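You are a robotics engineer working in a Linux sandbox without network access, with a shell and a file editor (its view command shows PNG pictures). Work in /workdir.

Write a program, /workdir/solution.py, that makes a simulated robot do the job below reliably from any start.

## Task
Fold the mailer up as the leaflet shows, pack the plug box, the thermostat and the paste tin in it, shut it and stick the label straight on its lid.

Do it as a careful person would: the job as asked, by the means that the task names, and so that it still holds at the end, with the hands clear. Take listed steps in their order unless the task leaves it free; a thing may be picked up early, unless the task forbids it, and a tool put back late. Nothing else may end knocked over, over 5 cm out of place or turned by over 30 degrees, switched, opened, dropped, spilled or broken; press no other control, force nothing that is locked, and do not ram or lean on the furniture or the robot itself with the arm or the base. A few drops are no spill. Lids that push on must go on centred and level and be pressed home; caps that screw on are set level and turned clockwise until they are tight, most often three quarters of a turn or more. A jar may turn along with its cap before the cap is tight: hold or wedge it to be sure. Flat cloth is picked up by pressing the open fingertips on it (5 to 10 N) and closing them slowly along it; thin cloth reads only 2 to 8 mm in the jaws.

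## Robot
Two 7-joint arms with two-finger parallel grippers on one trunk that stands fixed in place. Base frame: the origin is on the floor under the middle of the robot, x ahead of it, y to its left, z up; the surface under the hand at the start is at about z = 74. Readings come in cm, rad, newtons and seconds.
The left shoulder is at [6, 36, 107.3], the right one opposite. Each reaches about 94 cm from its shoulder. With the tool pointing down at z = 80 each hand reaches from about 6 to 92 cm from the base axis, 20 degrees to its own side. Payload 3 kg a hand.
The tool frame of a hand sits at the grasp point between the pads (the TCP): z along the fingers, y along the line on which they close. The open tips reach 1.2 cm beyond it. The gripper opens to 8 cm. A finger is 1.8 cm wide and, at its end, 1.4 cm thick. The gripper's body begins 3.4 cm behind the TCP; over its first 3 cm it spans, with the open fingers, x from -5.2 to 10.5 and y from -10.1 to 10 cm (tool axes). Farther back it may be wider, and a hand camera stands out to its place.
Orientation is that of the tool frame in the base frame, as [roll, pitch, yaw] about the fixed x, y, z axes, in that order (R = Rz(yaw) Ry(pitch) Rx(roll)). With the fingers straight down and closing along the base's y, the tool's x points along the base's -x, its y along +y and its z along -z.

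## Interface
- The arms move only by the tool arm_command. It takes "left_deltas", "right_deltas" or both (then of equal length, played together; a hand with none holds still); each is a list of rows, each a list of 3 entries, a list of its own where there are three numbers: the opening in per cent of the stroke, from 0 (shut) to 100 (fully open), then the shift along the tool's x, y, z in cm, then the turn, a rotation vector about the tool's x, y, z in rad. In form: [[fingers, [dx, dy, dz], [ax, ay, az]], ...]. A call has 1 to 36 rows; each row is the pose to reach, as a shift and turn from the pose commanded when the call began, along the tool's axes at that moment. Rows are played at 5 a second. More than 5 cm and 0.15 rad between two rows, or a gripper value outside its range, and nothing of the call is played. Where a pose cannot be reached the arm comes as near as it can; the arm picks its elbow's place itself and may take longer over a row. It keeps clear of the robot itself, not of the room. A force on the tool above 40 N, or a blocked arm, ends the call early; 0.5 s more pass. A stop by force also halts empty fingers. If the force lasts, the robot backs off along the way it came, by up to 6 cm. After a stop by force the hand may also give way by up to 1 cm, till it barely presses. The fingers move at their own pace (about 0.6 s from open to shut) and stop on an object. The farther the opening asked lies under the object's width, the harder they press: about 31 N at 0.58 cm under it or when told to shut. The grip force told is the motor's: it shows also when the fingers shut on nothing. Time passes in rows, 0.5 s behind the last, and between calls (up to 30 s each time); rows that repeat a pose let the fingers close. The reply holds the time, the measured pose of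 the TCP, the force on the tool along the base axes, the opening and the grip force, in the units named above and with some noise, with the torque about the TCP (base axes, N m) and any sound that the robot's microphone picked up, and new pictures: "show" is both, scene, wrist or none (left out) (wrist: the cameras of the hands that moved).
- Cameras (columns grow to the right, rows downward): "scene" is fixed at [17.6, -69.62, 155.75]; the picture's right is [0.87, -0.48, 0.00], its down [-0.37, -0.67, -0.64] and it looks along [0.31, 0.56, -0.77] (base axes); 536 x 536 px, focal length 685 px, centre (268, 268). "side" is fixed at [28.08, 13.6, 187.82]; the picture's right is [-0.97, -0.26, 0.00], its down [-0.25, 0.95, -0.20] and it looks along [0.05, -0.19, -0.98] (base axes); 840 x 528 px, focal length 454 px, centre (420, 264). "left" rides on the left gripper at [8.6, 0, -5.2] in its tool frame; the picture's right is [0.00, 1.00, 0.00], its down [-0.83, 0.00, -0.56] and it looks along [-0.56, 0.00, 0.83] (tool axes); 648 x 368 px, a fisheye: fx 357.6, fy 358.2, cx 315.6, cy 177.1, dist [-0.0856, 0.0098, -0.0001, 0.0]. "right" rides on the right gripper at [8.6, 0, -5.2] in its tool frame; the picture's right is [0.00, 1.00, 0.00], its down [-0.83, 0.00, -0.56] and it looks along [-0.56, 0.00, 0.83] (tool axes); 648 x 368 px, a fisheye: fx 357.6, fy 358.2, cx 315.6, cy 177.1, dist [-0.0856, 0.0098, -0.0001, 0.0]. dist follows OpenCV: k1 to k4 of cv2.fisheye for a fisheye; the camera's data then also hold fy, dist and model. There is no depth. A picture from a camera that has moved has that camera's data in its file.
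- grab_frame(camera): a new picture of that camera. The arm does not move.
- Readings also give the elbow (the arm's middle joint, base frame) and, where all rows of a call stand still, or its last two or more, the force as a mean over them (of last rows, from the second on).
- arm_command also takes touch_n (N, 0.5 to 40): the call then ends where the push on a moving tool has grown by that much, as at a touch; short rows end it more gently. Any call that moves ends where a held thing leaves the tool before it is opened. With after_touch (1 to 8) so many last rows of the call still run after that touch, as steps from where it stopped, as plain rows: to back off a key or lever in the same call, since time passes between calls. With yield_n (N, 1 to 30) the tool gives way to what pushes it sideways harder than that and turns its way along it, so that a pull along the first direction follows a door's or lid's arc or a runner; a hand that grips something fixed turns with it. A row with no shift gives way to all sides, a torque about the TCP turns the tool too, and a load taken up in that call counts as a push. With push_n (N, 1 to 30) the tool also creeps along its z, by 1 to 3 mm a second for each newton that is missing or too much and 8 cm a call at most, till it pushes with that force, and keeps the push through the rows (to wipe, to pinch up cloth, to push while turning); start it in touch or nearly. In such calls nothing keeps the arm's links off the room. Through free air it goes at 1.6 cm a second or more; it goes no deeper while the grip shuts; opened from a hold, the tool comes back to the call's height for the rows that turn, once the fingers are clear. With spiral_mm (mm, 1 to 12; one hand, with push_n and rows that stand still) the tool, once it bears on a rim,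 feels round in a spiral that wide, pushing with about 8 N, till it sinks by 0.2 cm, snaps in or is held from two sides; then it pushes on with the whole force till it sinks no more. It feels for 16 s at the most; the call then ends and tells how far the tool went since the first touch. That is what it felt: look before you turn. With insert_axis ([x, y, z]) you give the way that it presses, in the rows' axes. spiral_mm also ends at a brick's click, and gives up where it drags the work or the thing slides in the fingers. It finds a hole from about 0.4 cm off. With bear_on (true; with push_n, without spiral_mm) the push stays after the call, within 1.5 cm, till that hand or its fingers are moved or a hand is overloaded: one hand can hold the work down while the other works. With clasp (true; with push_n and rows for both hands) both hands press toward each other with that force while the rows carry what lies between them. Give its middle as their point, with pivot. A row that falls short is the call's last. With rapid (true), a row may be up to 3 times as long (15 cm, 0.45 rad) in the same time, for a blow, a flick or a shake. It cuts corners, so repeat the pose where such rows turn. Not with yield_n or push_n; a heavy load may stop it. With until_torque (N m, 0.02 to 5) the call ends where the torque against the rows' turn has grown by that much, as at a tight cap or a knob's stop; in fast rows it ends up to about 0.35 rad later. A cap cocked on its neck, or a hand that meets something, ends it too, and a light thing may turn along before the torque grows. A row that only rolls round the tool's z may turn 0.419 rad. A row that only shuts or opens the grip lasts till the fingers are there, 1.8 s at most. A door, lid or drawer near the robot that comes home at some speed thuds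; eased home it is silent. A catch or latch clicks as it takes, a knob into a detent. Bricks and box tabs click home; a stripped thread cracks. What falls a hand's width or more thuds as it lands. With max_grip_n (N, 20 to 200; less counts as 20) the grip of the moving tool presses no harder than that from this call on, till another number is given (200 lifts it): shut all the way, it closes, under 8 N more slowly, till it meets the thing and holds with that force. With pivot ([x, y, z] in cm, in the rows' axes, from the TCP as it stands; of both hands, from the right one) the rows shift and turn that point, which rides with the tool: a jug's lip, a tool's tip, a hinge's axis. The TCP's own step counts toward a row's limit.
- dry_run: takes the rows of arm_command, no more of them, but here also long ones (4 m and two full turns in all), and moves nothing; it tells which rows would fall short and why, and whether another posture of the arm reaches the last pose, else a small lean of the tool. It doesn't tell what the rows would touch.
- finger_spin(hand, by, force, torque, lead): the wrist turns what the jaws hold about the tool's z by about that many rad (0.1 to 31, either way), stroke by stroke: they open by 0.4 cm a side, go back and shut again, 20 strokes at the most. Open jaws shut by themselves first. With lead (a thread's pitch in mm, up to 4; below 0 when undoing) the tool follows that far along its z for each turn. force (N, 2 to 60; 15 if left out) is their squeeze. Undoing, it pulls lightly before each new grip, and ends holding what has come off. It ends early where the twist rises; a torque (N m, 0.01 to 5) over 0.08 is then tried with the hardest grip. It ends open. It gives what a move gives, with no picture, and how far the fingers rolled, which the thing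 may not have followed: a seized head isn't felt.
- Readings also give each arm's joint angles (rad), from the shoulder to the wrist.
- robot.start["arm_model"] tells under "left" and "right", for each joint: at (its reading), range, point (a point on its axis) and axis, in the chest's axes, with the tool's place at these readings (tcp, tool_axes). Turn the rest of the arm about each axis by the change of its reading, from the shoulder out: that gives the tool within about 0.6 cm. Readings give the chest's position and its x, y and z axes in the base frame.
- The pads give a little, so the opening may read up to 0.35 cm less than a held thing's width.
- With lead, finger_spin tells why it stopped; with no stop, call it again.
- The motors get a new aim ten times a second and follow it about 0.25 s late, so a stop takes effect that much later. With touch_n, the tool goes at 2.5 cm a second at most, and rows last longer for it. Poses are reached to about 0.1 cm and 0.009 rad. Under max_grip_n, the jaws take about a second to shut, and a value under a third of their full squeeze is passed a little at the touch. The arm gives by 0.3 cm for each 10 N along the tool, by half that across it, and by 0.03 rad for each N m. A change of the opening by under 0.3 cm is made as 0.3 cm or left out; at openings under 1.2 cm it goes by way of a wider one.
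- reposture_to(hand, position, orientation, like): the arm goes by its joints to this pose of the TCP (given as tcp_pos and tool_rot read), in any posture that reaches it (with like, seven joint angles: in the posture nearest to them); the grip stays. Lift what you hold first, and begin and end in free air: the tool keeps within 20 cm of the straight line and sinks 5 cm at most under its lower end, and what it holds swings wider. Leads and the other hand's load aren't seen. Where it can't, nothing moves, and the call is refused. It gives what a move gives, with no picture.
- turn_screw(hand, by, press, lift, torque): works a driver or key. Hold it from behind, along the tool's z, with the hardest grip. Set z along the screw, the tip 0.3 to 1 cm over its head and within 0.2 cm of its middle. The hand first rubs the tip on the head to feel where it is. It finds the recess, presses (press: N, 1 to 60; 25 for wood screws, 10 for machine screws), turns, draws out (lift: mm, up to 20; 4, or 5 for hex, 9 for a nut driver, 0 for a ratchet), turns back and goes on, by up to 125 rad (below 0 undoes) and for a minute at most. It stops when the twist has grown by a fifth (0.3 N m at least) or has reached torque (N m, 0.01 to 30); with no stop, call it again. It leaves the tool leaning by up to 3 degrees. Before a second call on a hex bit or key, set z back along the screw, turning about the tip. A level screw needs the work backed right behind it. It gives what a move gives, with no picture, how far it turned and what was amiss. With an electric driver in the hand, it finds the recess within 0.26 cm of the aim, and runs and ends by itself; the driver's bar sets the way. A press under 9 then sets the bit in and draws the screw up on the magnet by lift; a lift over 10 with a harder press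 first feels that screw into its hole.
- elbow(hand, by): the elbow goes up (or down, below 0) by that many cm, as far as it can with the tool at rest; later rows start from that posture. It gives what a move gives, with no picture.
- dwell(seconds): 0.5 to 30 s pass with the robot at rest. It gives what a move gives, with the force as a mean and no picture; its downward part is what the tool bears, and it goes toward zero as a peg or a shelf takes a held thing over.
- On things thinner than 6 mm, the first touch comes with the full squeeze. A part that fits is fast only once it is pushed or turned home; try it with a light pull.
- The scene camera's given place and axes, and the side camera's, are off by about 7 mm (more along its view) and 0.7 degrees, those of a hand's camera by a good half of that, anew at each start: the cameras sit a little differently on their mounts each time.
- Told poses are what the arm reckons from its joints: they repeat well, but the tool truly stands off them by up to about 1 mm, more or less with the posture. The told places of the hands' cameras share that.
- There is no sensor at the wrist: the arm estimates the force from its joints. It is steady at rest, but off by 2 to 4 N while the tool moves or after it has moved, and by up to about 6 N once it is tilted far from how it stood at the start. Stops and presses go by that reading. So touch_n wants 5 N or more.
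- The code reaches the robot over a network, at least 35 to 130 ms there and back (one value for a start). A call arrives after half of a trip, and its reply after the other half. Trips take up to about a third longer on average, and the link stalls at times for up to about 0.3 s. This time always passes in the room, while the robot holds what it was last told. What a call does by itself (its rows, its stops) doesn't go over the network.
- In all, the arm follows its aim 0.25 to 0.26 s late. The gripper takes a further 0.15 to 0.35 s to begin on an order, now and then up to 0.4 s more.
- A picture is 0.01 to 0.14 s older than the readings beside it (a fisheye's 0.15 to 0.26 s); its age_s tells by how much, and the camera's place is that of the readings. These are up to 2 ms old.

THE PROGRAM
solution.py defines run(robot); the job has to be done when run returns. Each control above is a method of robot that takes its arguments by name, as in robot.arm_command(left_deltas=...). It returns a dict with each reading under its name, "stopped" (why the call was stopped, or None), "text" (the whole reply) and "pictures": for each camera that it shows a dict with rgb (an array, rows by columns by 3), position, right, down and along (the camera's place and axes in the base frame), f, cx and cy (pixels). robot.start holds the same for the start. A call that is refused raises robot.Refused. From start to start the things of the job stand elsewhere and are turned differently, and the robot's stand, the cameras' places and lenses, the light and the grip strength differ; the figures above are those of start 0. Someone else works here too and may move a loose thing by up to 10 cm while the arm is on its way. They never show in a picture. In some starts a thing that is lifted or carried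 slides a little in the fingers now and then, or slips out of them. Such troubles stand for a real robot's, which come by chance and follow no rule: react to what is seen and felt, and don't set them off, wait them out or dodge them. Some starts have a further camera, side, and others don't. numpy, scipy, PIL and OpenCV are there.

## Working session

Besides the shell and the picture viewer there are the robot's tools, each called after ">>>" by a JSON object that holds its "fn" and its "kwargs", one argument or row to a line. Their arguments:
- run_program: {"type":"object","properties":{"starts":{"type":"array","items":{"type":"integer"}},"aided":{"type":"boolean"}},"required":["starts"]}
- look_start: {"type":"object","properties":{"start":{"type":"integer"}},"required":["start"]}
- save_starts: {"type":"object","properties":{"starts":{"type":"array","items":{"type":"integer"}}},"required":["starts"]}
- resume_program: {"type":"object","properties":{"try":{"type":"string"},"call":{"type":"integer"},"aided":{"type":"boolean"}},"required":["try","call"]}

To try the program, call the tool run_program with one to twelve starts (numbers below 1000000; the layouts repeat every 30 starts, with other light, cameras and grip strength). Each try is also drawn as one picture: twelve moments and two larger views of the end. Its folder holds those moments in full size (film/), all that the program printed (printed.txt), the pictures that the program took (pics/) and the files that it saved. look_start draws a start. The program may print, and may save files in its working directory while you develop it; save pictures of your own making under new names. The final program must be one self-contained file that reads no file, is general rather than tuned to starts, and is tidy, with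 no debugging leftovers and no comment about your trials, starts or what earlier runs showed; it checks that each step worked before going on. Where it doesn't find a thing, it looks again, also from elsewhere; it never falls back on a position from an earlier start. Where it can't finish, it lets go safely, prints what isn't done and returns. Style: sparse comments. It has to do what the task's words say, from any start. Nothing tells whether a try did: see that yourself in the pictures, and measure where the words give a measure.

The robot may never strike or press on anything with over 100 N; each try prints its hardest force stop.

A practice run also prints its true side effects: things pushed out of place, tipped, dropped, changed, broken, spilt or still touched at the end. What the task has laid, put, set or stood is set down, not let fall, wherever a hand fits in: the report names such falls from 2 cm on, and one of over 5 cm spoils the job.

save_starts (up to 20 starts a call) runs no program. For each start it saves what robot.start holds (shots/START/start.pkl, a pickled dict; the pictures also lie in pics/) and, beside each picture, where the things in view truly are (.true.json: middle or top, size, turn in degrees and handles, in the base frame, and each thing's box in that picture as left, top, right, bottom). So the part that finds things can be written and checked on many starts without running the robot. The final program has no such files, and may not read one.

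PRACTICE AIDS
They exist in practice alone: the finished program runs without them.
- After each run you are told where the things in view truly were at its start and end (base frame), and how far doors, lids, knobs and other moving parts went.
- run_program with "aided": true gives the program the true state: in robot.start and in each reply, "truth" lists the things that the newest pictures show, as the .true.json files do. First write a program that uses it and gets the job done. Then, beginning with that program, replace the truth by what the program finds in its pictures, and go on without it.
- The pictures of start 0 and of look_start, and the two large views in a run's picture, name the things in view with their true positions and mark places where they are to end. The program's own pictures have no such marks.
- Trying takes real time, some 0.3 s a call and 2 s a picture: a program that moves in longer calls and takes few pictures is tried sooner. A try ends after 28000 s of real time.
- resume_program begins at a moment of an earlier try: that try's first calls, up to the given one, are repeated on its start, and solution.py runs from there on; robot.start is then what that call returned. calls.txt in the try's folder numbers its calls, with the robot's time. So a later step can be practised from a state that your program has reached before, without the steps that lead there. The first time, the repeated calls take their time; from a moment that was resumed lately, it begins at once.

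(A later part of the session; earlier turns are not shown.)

View /workdir/pics/sheet0.png

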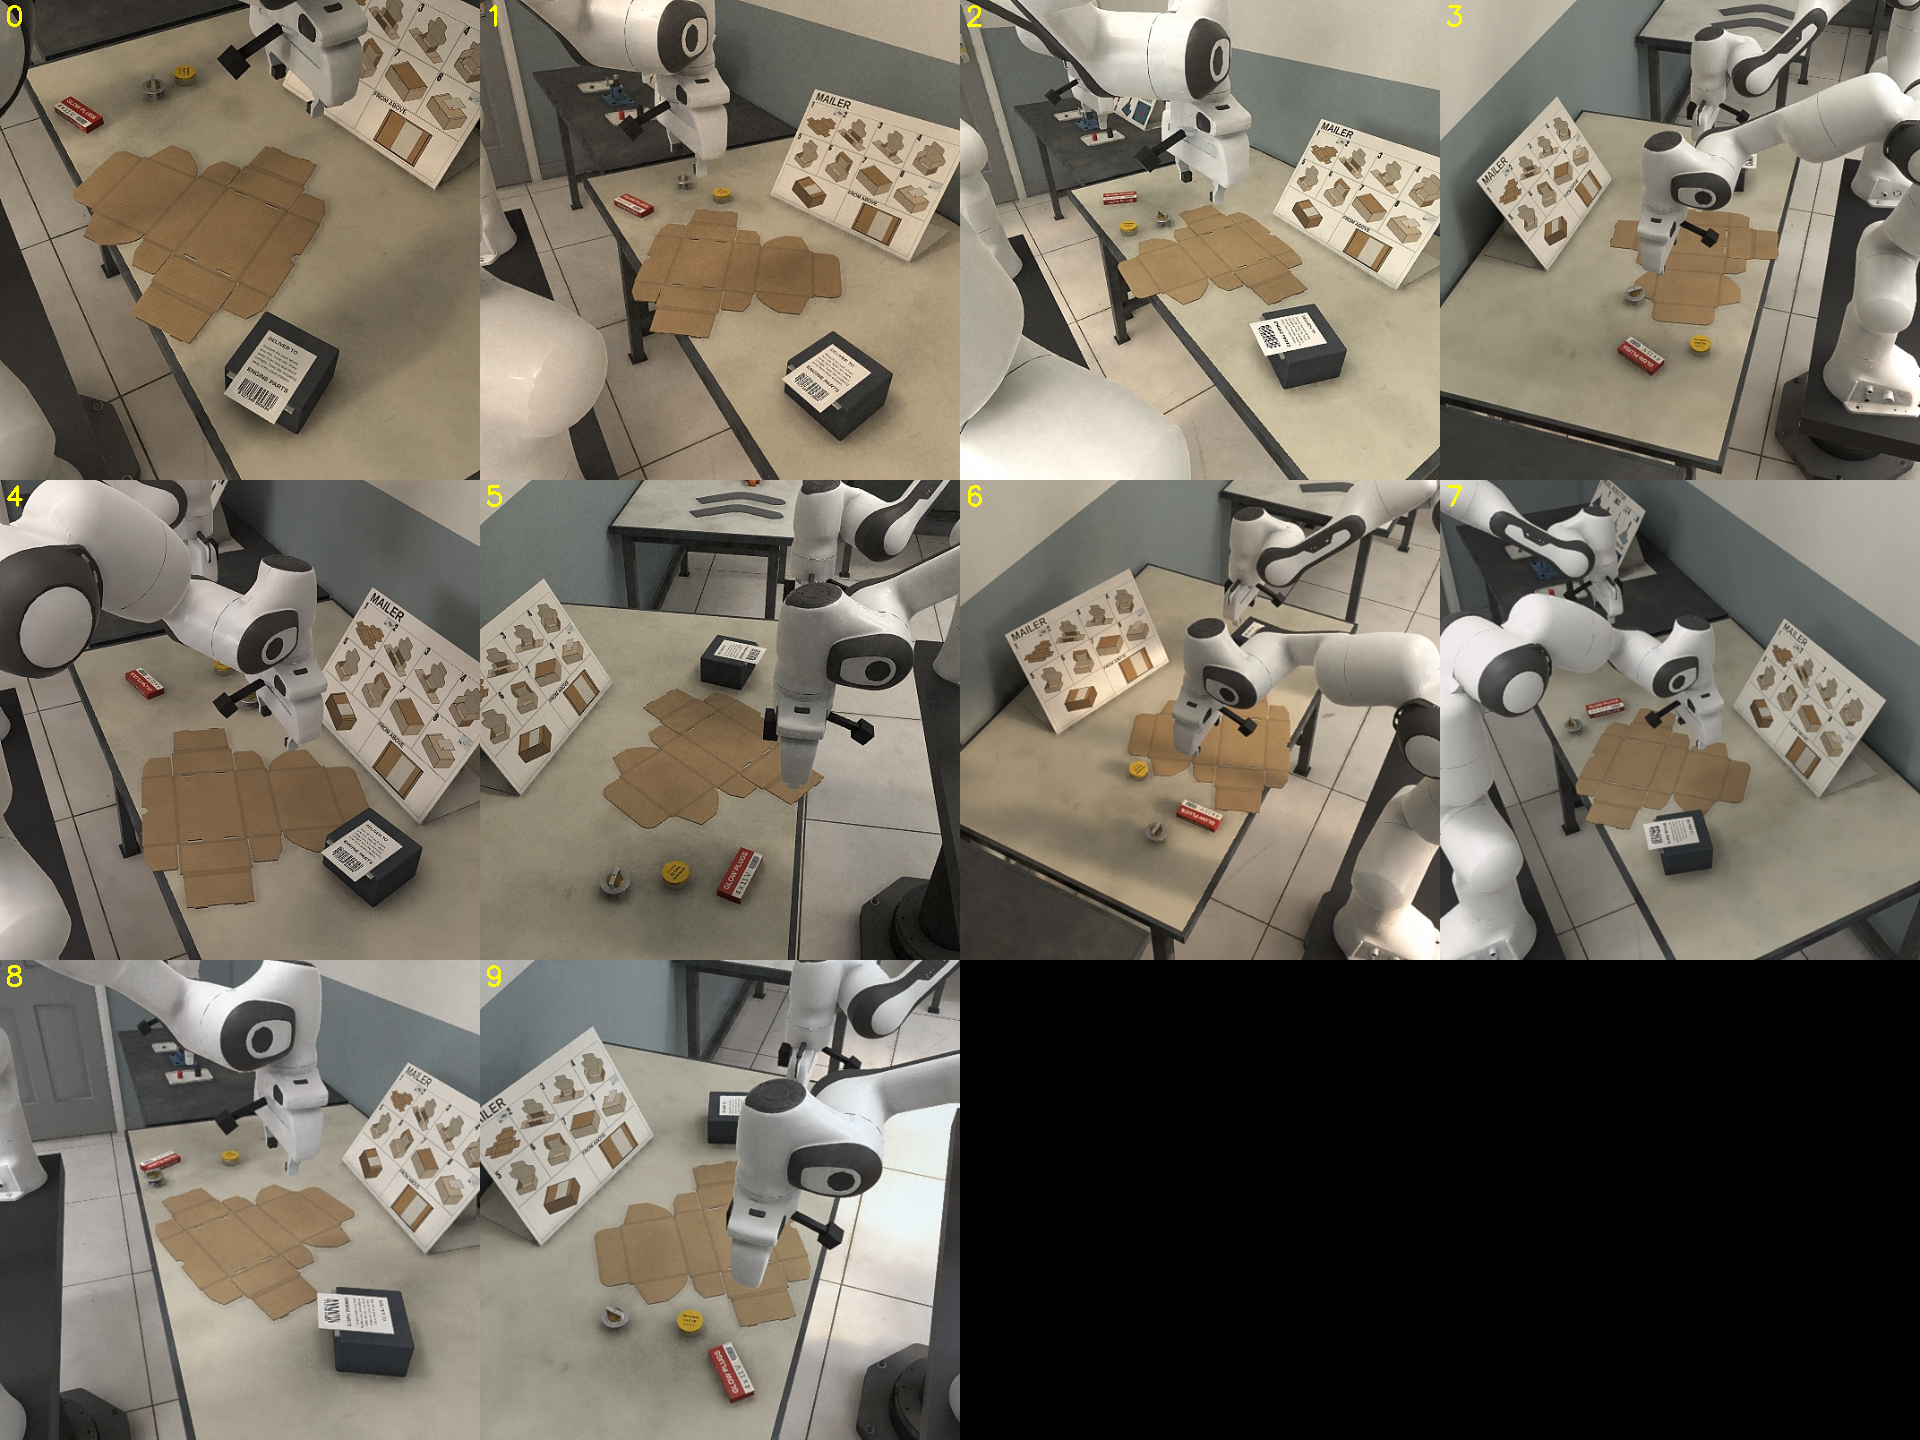

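View /workdir/pics/sheet1.png

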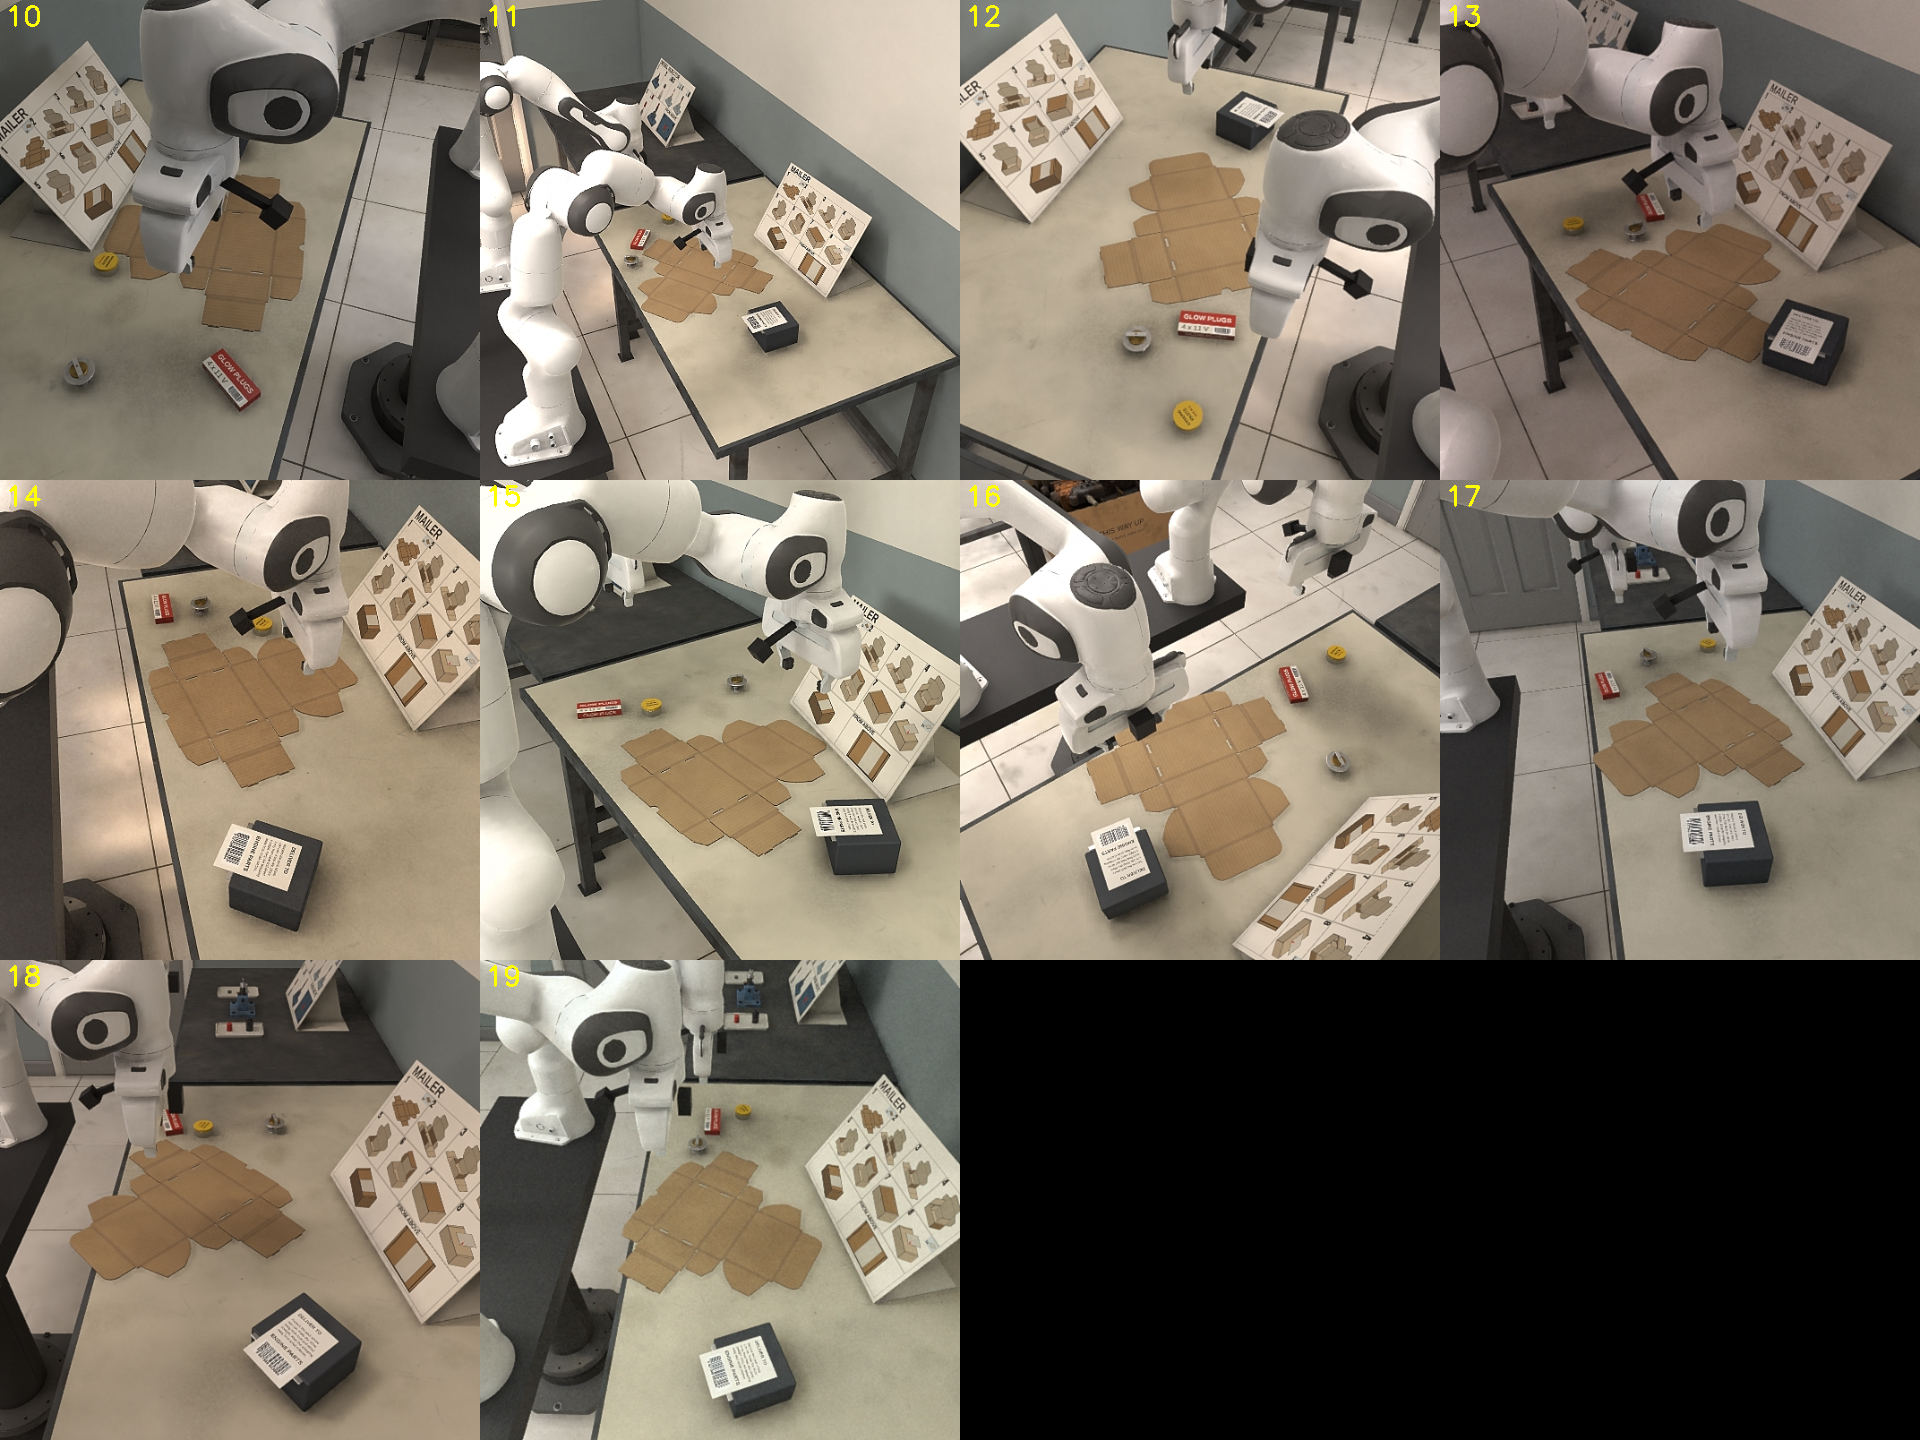

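View /workdir/pics/sheet2.png

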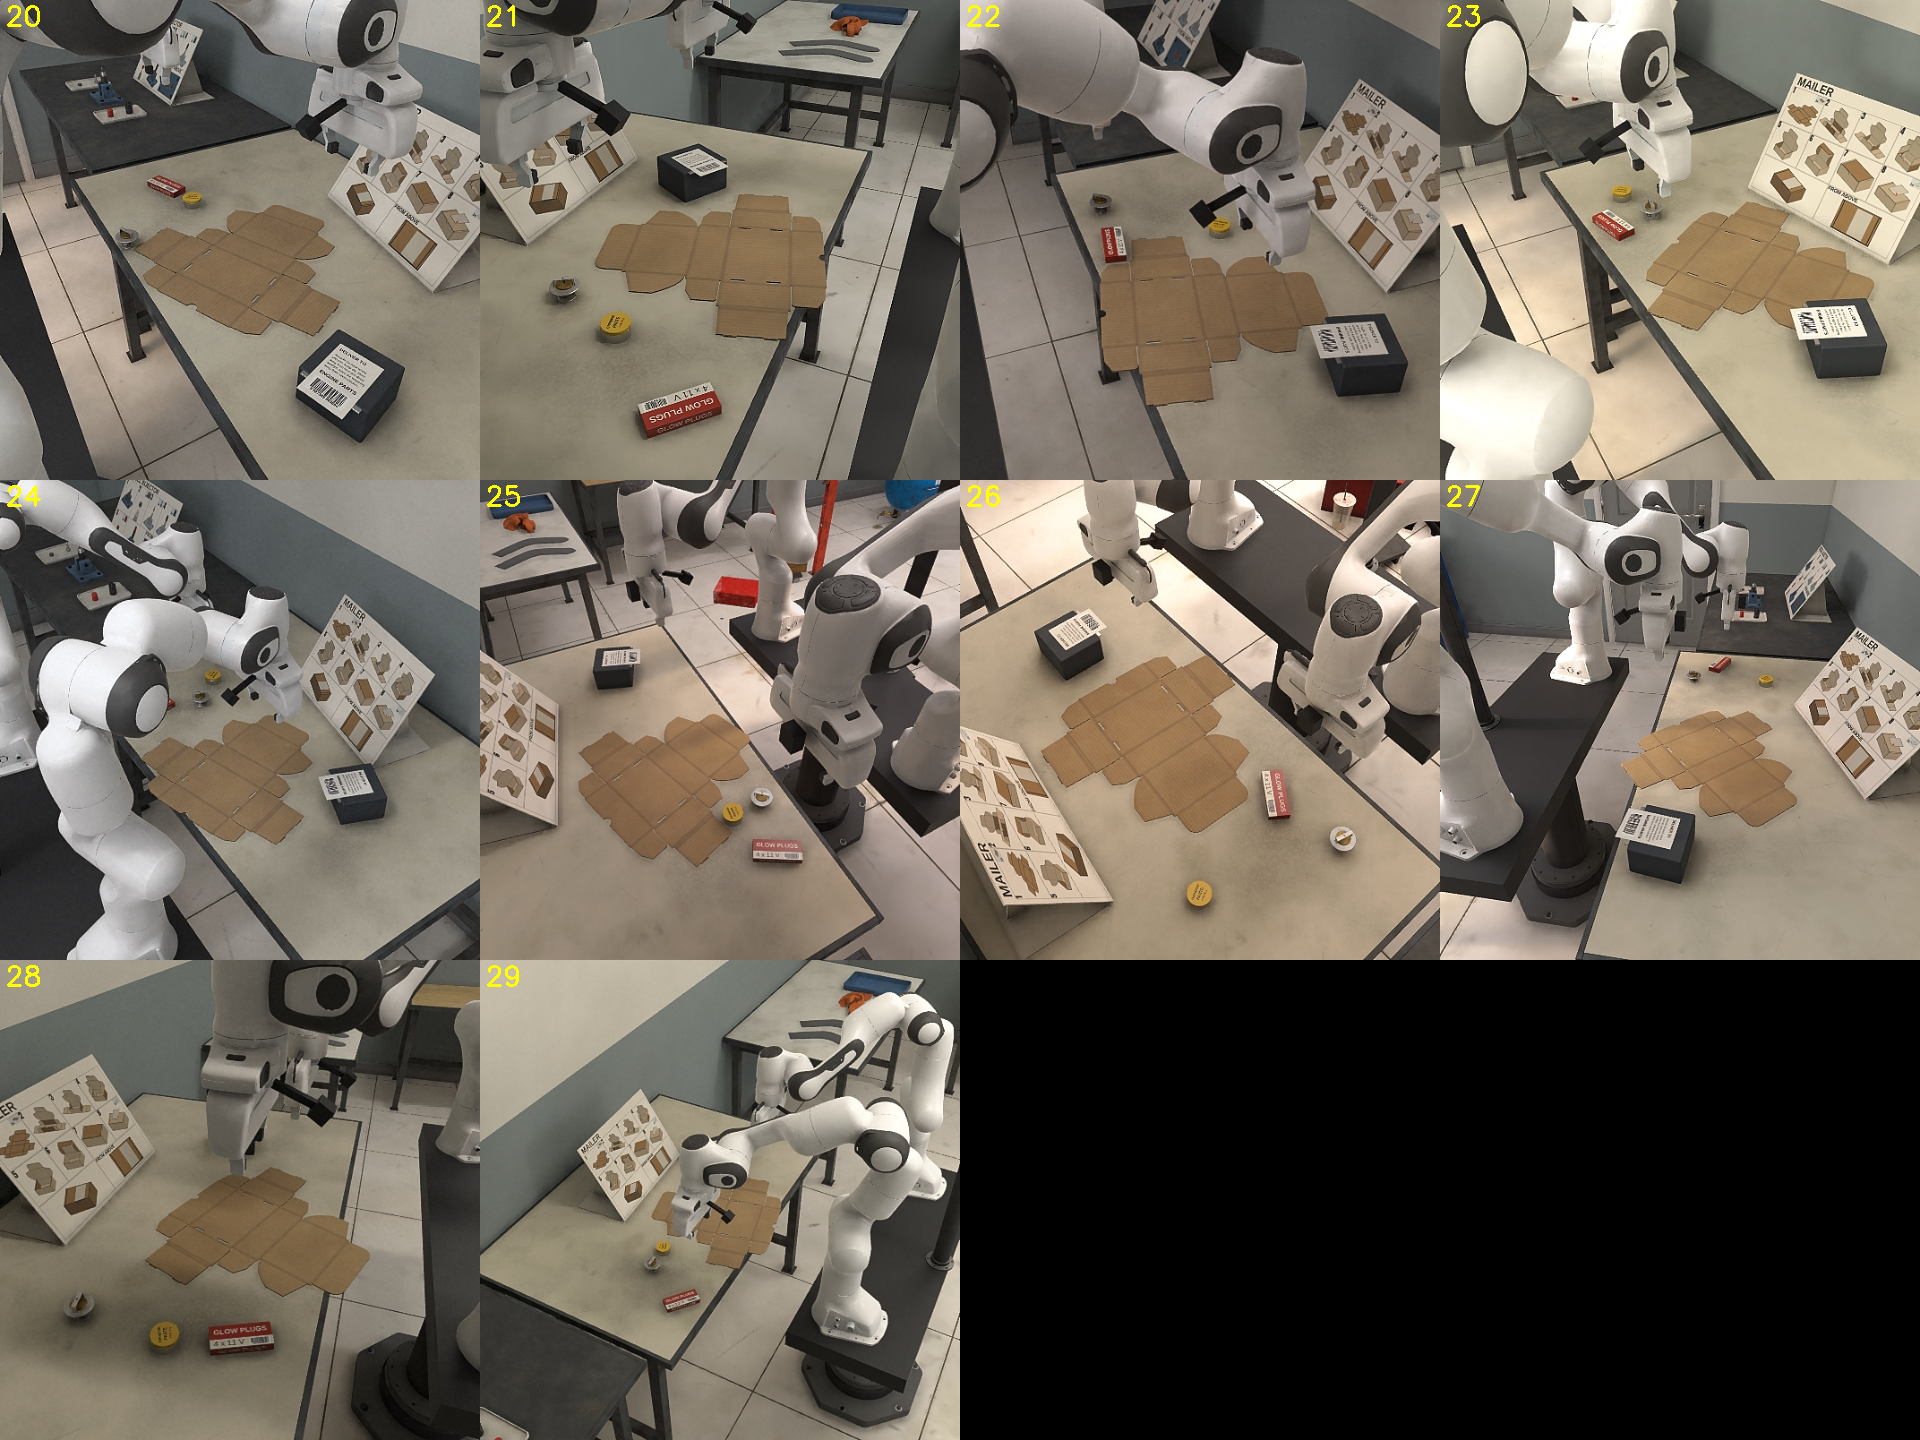

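```bash
mkdir -p /workdir/dev; cd /workdir; cat > dev/base.py <<'EOF'
import numpy as np, cv2, pickle
from scipy.spatial.transform import Rotation as Rot

def unit(v):
    v = np.asarray(v, float); return v / np.linalg.norm(v)
def rv(v): return Rot.from_rotvec(np.asarray(v, float)).as_matrix()
def frame(z, x):
    z = unit(z); x = np.asarray(x, float); x = unit(x - z * (x @ z))
    return np.column_stack([x, np.cross(z, x), z])
DOWN = frame([0, 0, -1], [-1, 0, 0])

class Bot:
    def __init__(s, robot):
        s.r = robot; s.last = robot.start; s.cmd = {}; s.grip = {}
        for h in ('left', 'right'):
            s.cmd[h] = s.pose(h); s.grip[h] = min(100., s.last[h + '_grip_width'] / 8 * 100)
    def pose(s, h):
        return np.array(s.last[h + '_tcp_pos'], float), Rot.from_euler('xyz', s.last[h + '_tool_rot']).as_matrix()
    def sync(s, h): s.cmd[h] = s.pose(h)
    def dense(s, h, way, step, turn):
        out = []; p0, R0 = s.cmd[h]; g = s.grip[h]
        for w in way:
            p, R = np.asarray(w[0], float), w[1]
            if len(w) > 2: g = w[2]
            r = Rot.from_matrix(R0.T @ R).as_rotvec()
            n = max(1, int(np.ceil(max(np.linalg.norm(p - p0) / step, np.linalg.norm(r) / turn))))
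            out += [(p0 + (p - p0) * k / n, R0 @ rv(r * k / n), g) for k in range(1, n + 1)]
            p0, R0 = p, R
        return out
    def move(s, step=4., turn=.14, opt={}, **ways):
        P = {h: s.dense(h, w, step, turn) for h, w in ways.items()}
        n = max(map(len, P.values()))
        for h in P: P[h] += [P[h][-1]] * (n - len(P[h]))
        for i in range(0, n, 20):
            a = dict(opt)
            for h in P:
                p0, R0 = s.cmd[h]
                a[h + '_deltas'] = [[float(g), (R0.T @ (p - p0)).tolist(), Rot.from_matrix(R0.T @ R).as_rotvec().tolist()] for p, R, g in P[h][i:i + 20]]
            s.last = s.r.arm_command(**a)
            for h in P:
                p, R, g = P[h][i:i + 20][-1]
                s.cmd[h] = (p, R); s.grip[h] = g
            if s.last['stopped']:
                for h in P: s.sync(h)
                return s.last['stopped']
        return None
    def pic(s, cam):
        return s.r.grab_frame(camera=cam)['pictures'][cam]
CAM_P = np.array([8.6, 0, -5.2]); CAM_A = np.array([-.56, 0, .83])
def cam_pose(eye, target, up):
    a = unit(np.array(target, float) - eye); d = -np.array(up, float); d = unit(d - a * (d @ a)); r = np.cross(d, a)
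    C = np.column_stack([r, d, a]); Ct = np.column_stack([[0, 1, 0], unit([-.83, 0, -.56]), unit(CAM_A)])
    R = C @ Ct.T
    return np.array(eye, float) - R @ CAM_P, R
EOF
cat > dev/e1.py <<'EOF'
def run(robot):
    b = Bot(robot)
    print(robot.start['truth'])
    b.move(left=[([35, 45, 110], DOWN)], right=[([35, -45, 110], DOWN)])
    print(b.last['text'])
    b.pic('side'); b.pic('scene')
    p, R = cam_pose([52, -2, 112], [52.01, -2, 74], [-1, 0, 0])
    print(b.move(right=[(p, R)])); r = robot.grab_frame(camera='right'); print(r['text'], r.get('truth'))
    p, R = cam_pose([45, 0, 102], [45.01, 0, 74], [-1, 0, 0])
    print(b.move(right=[(p, R)])); b.pic('right')
    p, R = cam_pose([55, -8, 102], [55.01, -8, 74], [-1, 0, 0])
    print(b.move(right=[(p, R)])); b.pic('right')
    p, R = cam_pose([68, 0, 108], [92, 5, 86], [0, 0, 1])
    print(robot.dry_run(right_deltas=[[100, (b.cmd['right'][1].T @ (p - b.cmd['right'][0])).tolist(), Rot.from_matrix(b.cmd['right'][1].T @ R).as_rotvec().tolist()]])['text'])
    p, R = cam_pose([70, 0, 108], [92, 5, 86], [0, 0, -1])
    print(b.move(right=[(p, R)])); b.pic('right'); b.pic('scene'); b.pic('side')
    print(b.last['text'])
EOF
cat dev/base.py dev/e1.py > solution.py
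python3 -c "
import json
for i in [2,3]:
  d=json.load(open('shots/%d/pics/000_scene.true.json'%i))
  for t in d['things']: print(t)
  print()
" | cut -c1-260 | head -24
```

```text
{'name': 'mailer', 'centre': [62.6, 11.7, 74.1], 'size': [18.6, 12.3, 0.3], 'yaw': 85.0, 'tilt': 0, 'foot_top_z': [74.0, 74.3], 'box': [266, 250, 351, 304]}
{'name': 'plug box', 'centre': [47.5, 53.0, 74.9], 'size': [10.5, 4.5, 1.8], 'yaw': -22.0, 'tilt': 0, 'foot_top_z': [74.0, 75.8], 'box': [160, 213, 198, 229]}
{'name': 'mailer inside', 'top': [62.2, 11.7, 74.3], 'size': [14.2, 9.6], 'yaw': 85.0}
{'name': 'thermostat', 'centre': [52.0, 32.0, 76.2], 'size': [5.2, 5.2, 4.4], 'yaw': -85.0, 'tilt': 0, 'foot_top_z': [74.0, 78.3], 'box': [216, 234, 237, 254]}
{'name': 'paste tin', 'centre': [41.9, 33.6, 75.2], 'size': [4.9, 4.9, 2.5], 'yaw': -35.0, 'tilt': 0, 'foot_top_z': [74.0, 76.5], 'box': [178, 246, 199, 265]}
{'name': 'label', 'centre': [47.5, -23.5, 81.5], 'size': [7.6, 11.4, 0.0], 'yaw': -109.0, 'tilt': 0, 'foot_top_z': [81.4, 81.6], 'box': [323, 349, 410, 398]}
{'name': 'mailer left lid wing', 'centre': [43.1, 2.6, 74.1], 'handles': [[41.6, 0.3, 74.1]], 'moves': 'turns', 'axis': [-1.0, 0.08, 0.0], 'pivot': [43.5, 5.0, 74.1], 'now': 0.0, 'shut_open': [90.0, 0.0], 'box': [229, 310, 278, 341]}
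{'name': 'mailer left back ear', 'centre': [52.4, 0.7, 74.1], 'handles': [[52.6, -1.5, 74.1]], 'moves': 'turns', 'axis': [-1.0, 0.08, 0.0], 'pivot': [52.4, 3.5, 74.1], 'now': 0.0, 'shut_open': [90.0, 0.0], 'box': [280, 303, 317, 325]}
{'name': 'label feeder', 'centre': [49.9, -24.4, 77.7], 'size': [12.0, 11.8, 7.5], 'yaw': -109.0, 'tilt': 0, 'foot_top_z': [74.0, 81.5], 'box': [335, 339, 432, 435]}
{'name': 'mailer right lid wing', 'centre': [44.8, 23.8, 74.1], 'handles': [[43.7, 26.3, 74.1]], 'moves': 'turns', 'axis': [1.0, -0.08, 0.0], 'pivot': [44.8, 21.3, 74.1], 'now': 0.0, 'shut_open': [90.0, 0.0], 'box': [200, 266, 242, 285]}
{'name': 'mailer lid', 'centre': [44.0, 13.2, 74.1], 'moves': 'turns', 'axis': [0.08, 1.0, 0.0], 'pivot': [50.0, 12.7, 74.1], 'now': -0.0, 'shut_open': [90.0, 0.0], 'box': [197, 272, 277, 328]}
{'name': 'mailer left inner wall', 'centre': [61.0, -8.0, 74.1], 'handles': [[60.8, -10.4, 74.1]], 'moves': 'turns', 'axis': [-1.0, 0.08, 0.0], 'pivot': [61.2, -4.8, 74.1], 'now': 0.0, 'shut_open': [90.0, 0.0], 'box': [326, 305, 388, 341]}
{'name': 'mailer tuck flap', 'centre': [35.2, 13.9, 74.1], 'handles': [[33.1, 14.1, 74.1]], 'moves': 'turns', 'axis': [0.08, 1.0, 0.0], 'pivot': [38.1, 13.7, 74.1], 'now': -0.0, 'shut_open': [90.0, 0.0], 'box': [176, 287, 224, 334]}
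{'name': 'mailer left wall top', 'centre': [61.3, -4.5, 74.1], 'moves': 'turns', 'axis': [-1.0, 0.08, 0.0], 'pivot': [61.3, -4.1, 74.1], 'now': 0.0, 'shut_open': [90.0, 0.0], 'box': [324, 304, 369, 323]}
{'name': 'mailer left outer wall', 'centre': [61.6, -0.9, 74.1], 'moves': 'turns', 'axis': [-1.0, 0.08, 0.0], 'pivot': [61.8, 2.4, 74.1], 'now': 0.0, 'shut_open': [90.0, 0.0], 'box': [305, 288, 370, 322]}
{'name': 'mailer right back ear', 'centre': [54.3, 24.1, 74.1], 'handles': [[54.9, 26.3, 74.1]], 'moves': 'turns', 'axis': [1.0, -0.08, 0.0], 'pivot': [53.9, 21.4, 74.1], 'now': 0.0, 'shut_open': [90.0, 0.0], 'box': [239, 253, 265, 270]}

{'name': 'mailer', 'centre': [52.7, 0.6, 74.1], 'size': [18.6, 12.3, 0.3], 'yaw': 9.0, 'tilt': 0, 'foot_top_z': [74.0, 74.3], 'box': [257, 250, 324, 288]}
{'name': 'plug box', 'centre': [54.4, 43.4, 74.9], 'size': [10.5, 4.5, 1.8], 'yaw': -24.0, 'tilt': 0, 'foot_top_z': [74.0, 75.8], 'box': [198, 376, 250, 420]}
{'name': 'mailer inside', 'top': [52.7, 1.0, 74.3], 'size': [14.2, 9.6], 'yaw': 9.0}
{'name': 'thermostat', 'centre': [61.4, 26.4, 76.2], 'size': [5.2, 5.2, 4.4], 'yaw': 38.0, 'tilt': 0, 'foot_top_z': [74.0, 78.3], 'box': [206, 319, 229, 340]}
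{'name': 'paste tin', 'centre': [41.7, 37.3, 75.2], 'size': [4.9, 4.9, 2.5], 'yaw': -172.0, 'tilt': 0, 'foot_top_z': [74.0, 76.5], 'box': [279, 374, 303, 399]}
{'name': 'label', 'centre': [47.3, -29.1, 81.5], 'size': [7.6, 11.4, 0.0], 'yaw': -81.0, 'tilt': 0, 'foot_top_z': [81.4, 81.6], 'box': [337, 172, 354, 189]}
{'name': 'mailer front wall', 'centre': [54.2, -8.6, 74.1], 'moves': 'turns', 'axis': [-0.99, -0.15, 0.0], 'pivot': [53.7, -5.4, 74.1], 'now': 0.0, 'shut_open': [90.0, 0.0], 'box': [273, 233, 324, 253]}
```

>>> {"fn": "run_program", "kwargs": {
  "starts": [0],
  "aided": true
}}

```text
start 0: the program ran to its end; ended at 12 s after 14 calls; force stops 0; side effects: none; picture: runs/003_start0/film.png
truly, at the start (base frame, cm): mailer middle [50.2, -6.7, 74.1], turned 32.0 degrees; plug box middle [36.8, 36.4, 74.9], turned -70.0 degrees; mailer inside top [50.0, -6.3, 74.3], turned 32.0 degrees; thermostat middle [53.7, 36.0, 76.2], turned 71.0 degrees; paste tin middle [61.8, 37.8, 75.2], turned -117.0 degrees; label middle [39.9, -37.1, 81.5], turned -61.0 degrees; mailer front wall middle [55.2, -14.6, 74.1], turned to 0.0 degrees (shut 90.0, open 0.0); mailer right front ear middle [65.1, -8.3, 74.1], turned to -0.0 degrees (shut 90.0, open 0.0); mailer left front ear middle [45.1, -20.7, 74.1], turned to -0.0 degrees (shut 90.0, open 0.0); mailer right outer wall middle [60.9, 0.0, 74.1], turned to 0.0 degrees (shut 90.0, open 0.0); mailer right lid wing middle [49.3, 14.9, 74.1], turned to 0.0 degrees (shut 90.0, open 0.0); mailer left outer wall middle [39.5, -13.3, 74.1], turned to 0.0 degrees (shut 90.0, open 0.0); mailer right wall top middle [63.9, 1.9, 74.1], turned to 0.0 degrees (shut 90.0, open 0.0); mailer back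 wall middle [45.2, 1.3, 74.1], turned to -0.0 degrees (shut 90.0, open 0.0); mailer tuck flap middle [35.6, 16.7, 74.1], turned to -0.0 degrees (shut 90.0, open 0.0); mailer left wall top middle [36.5, -15.2, 74.1], turned to 0.0 degrees (shut 90.0, open 0.0)
truly, at the end (base frame, cm): mailer middle [50.2, -6.7, 74.1], turned 32.0 degrees; plug box middle [36.8, 36.4, 74.9], turned -70.0 degrees; mailer inside top [50.0, -6.3, 74.3], turned 32.0 degrees; thermostat middle [53.7, 36.0, 76.2], turned 71.0 degrees; paste tin middle [61.8, 37.8, 75.2], turned -117.0 degrees; label middle [39.9, -37.1, 81.5], turned -61.0 degrees; leaflet middle [93.4, 7.1, 87.3], turned -79.0 degrees; mailer right inner wall middle [66.9, 3.8, 74.1], turned to 0.0 degrees (shut 90.0, open 0.0); mailer right wall top middle [63.9, 1.9, 74.1], turned to 0.0 degrees (shut 90.0, open 0.0); mailer right front ear middle [65.1, -8.3, 74.1], turned to -0.0 degrees (shut 90.0, open 0.0); mailer right outer wall middle [60.9, 0.0, 74.1], turned to 0.0 degrees (shut 90.0, open 0.0); mailer right back ear middle [55.2, 7.4, 74.1], turned to 0.0 degrees (shut 90.0, open 0.0); mailer front wall middle [55.2, -14.6, 74.1], turned to 0.0 degrees (shut 90.0, open 0.0); mailer right lid wing middle [49.3, 14.9, 74.1], turned to 0.0 degrees (shut 90.0, open 0.0)
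truly, parts that move: mailer front wall turns from 90 (shut) to 0 (open) degrees: 0 at the start, 0 to 0 on the way, 0 at the end; mailer right front ear turns from 90 (shut) to 0 (open) degrees: -0 at the start, -0 to -0 on the way, -0 at the end; mailer left front ear turns from 90 (shut) to 0 (open) degrees: -0 at the start, -0 to -0 on the way, -0 at the end; mailer right outer wall turns from 90 (shut) to 0 (open) degrees: 0 at the start, 0 to 0 on the way, 0 at the end; mailer right lid wing turns from 90 (shut) to 0 (open) degrees: 0 at the start, 0 to 0 on the way, 0 at the end; mailer left outer wall turns from 90 (shut) to 0 (open) degrees: 0 at the start, 0 to 0 on the way, 0 at the end; mailer right wall top turns from 90 (shut) to 0 (open) degrees: 0 at the start, 0 to 0 on the way, 0 at the end; mailer back wall turns from 90 (shut) to 0 (open) degrees: -0 at the start, -0 to -0 on the way, -0 at the end
0]}, {'name': 'mailer right back ear', 'centre': [55.2, 7.4, 74.1], 'handles': [[57.3, 8.3, 74.1]], 'moves': 'turns', 'axis': [0.53, -0.85, 0.0], 'pivot': [52.8, 6.1, 74.1], 'now': 0.0, 'shut_open': [90.0, 0.0]}, {'name': 'mailer right front ear', 'centre': [65.1, -8.3, 74.1], 'handles': [[66.7, -6.8, 74.1]], 'moves': 'turns', 'axis': [0.53, -0.85, 0.0], 'pivot': [62.8, -9.9, 74.1], 'now': -0.0, 'shut_open': [90.0, 0.0]}, {'name': 'mailer back wall', 'centre': [45.2, 1.3, 74.1], 'moves': 'turns', 'axis': [0.85, 0.53, 0.0], 'pivot': [46.9, -1.4, 74.1], 'now': -0.0, 'shut_open': [90.0, 0.0]}, {'name': 'mailer right inner wall', 'centre': [66.9, 3.8, 74.1], 'handles': [[69.0, 5.1, 74.1]], 'moves': 'turns', 'axis': [0.53, -0.85, 0.0], 'pivot': [64.2, 2.1, 74.1], 'now': 0.0, 'shut_open': [90.0, 0.0]}, {'name': 'mailer front wall', 'centre': [55.2, -14.6, 74.1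], 'moves': 'turns', 'axis': [-0.85, -0.53, 0.0], 'pivot': [53.4, -11.9, 74.1], 'now': 0.0, 'shut_open': [90.0, 0.0]}, {'name': 'mailer right lid wing', 'centre': [49.3, 14.9, 74.1], 'handles': [[50.6, 17.2, 74.1]], 'moves': 'turns', 'axis': [0.53, -0.85, 0.0], 'pivot': [47.3, 13.4, 74.1], 'now': 0.0, 'shut_open': [90.0, 0.0]}, {'name': 'mailer lid', 'centre': [40.3, 9.2, 74.1], 'moves': 'turns', 'axis': [0.85, 0.53, 0.0], 'pivot': [43.5, 4.1, 74.1], 'now': -0.0, 'shut_open': [90.0, 0.0]}, {'name': 'mailer left outer wall', 'centre': [39.5, -13.3, 74.1], 'moves': 'turns', 'axis': [-0.53, 0.85, 0.0], 'pivot': [42.3, -11.6, 74.1], 'now': 0.0, 'shut_open': [90.0, 0.0]}]
None
None
right hand would fall short: row 1 (row 1: joint 5 at its end (1 is at the shoulder); short by 3.0 cm and 0.524 rad; another posture of the arm reaches the last pose)
None
clock: 11.6
left_tcp_pos: [34.99, 45.01, 110.0]
left_tool_rot: [-3.14, 0.002, -3.141]
left_wrist_force: [1.6, 1.3, 0.5]
left_torque: [-0.44, 0.19, 0.32]
left_grip_width: 8.0
left_grasp_force: 0.0
left_joint angles: [-0.096, -0.834, -0.175, 2.709, -0.134, 1.262, -0.173]
left_elbow: [-12.02, 35.7, 134.5]
right_tcp_pos: [79.18, 2.18, 104.76]
right_tool_rot: [3.14, 0.206, -2.915]
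right_wrist_force: [-0.4, -0.5, -1.2]
right_torque: [0.12, -0.23, -0.11]
right_grip_width: 8.0
right_grasp_force: 0.1
right_joint angles: [0.483, 0.99, 0.023, 0.651, -0.075, 1.304, 0.281]
right_elbow: [33.29, -21.49, 117.71]
right joints allow a turn about the tool's z of: [1.92, -4.014]
chest position: [-0.01, -0.0, 107.3]
chest axes: [[1.0, 0.0, 0.0001], [0.0, 1.0, 0.0], [-0.0001, 0.0, 1.0]]
```

```bash
cd /workdir; ls -R runs/003_start0 | head -50; cat runs/003_start0/calls.txt | cut -c1-200; python3 -c "
import cv2,numpy as np,glob
fs=sorted(glob.glob('runs/003_start0/pics/*right.png'))
print(fs)
ims=[cv2.imread(f) for f in fs[-4:]]
ims=[cv2.resize(cv2.rotate(i,cv2.ROTATE_180),None,fx=1.5,fy=1.5,interpolation=cv2.INTER_CUBIC) for i in ims]
cv2.imwrite('pics/a.png',np.vstack([np.hstack(ims[:2]),np.hstack(ims[2:])]))
"
```

```text
runs/003_start0:
calls.txt
film
film.png
pics
printed.txt
solution.py

runs/003_start0/film:
00_0s.png
01_0s.png
02_3s.png
03_3s.png
04_3s.png
05_9s.png
06_9s.png
07_12s.png
08_12s.png
09_12s.png
10_12s.png
11_12s.png

runs/003_start0/pics:
000_left.json
000_left.png
000_right.json
000_right.png
000_scene.json
000_scene.png
000_side.json
000_side.png
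002_side.json
002_side.png
003_scene.json
003_scene.png
005_right.json
005_right.png
007_right.json
007_right.png
010_right.json
010_right.png
013_right.json
013_right.png
014_scene.json
014_scene.png
015_side.json
015_side.png
1 2.9 s arm_command
2 2.9 s grab_frame
3 3.1 s grab_frame
4 6.4 s arm_command
5 6.5 s grab_frame
6 7.9 s arm_command
7 8.0 s grab_frame
8 9.4 s arm_command
9 9.5 s grab_frame
10 9.6 s dry_run
11 11.6 s arm_command
12 11.7 s grab_frame
13 11.8 s grab_frame
14 11.9 s grab_frame
['runs/003_start0/pics/000_right.png', 'runs/003_start0/pics/005_right.png', 'runs/003_start0/pics/007_right.png', 'runs/003_start0/pics/010_right.png', 'runs/003_start0/pics/013_right.png']
```

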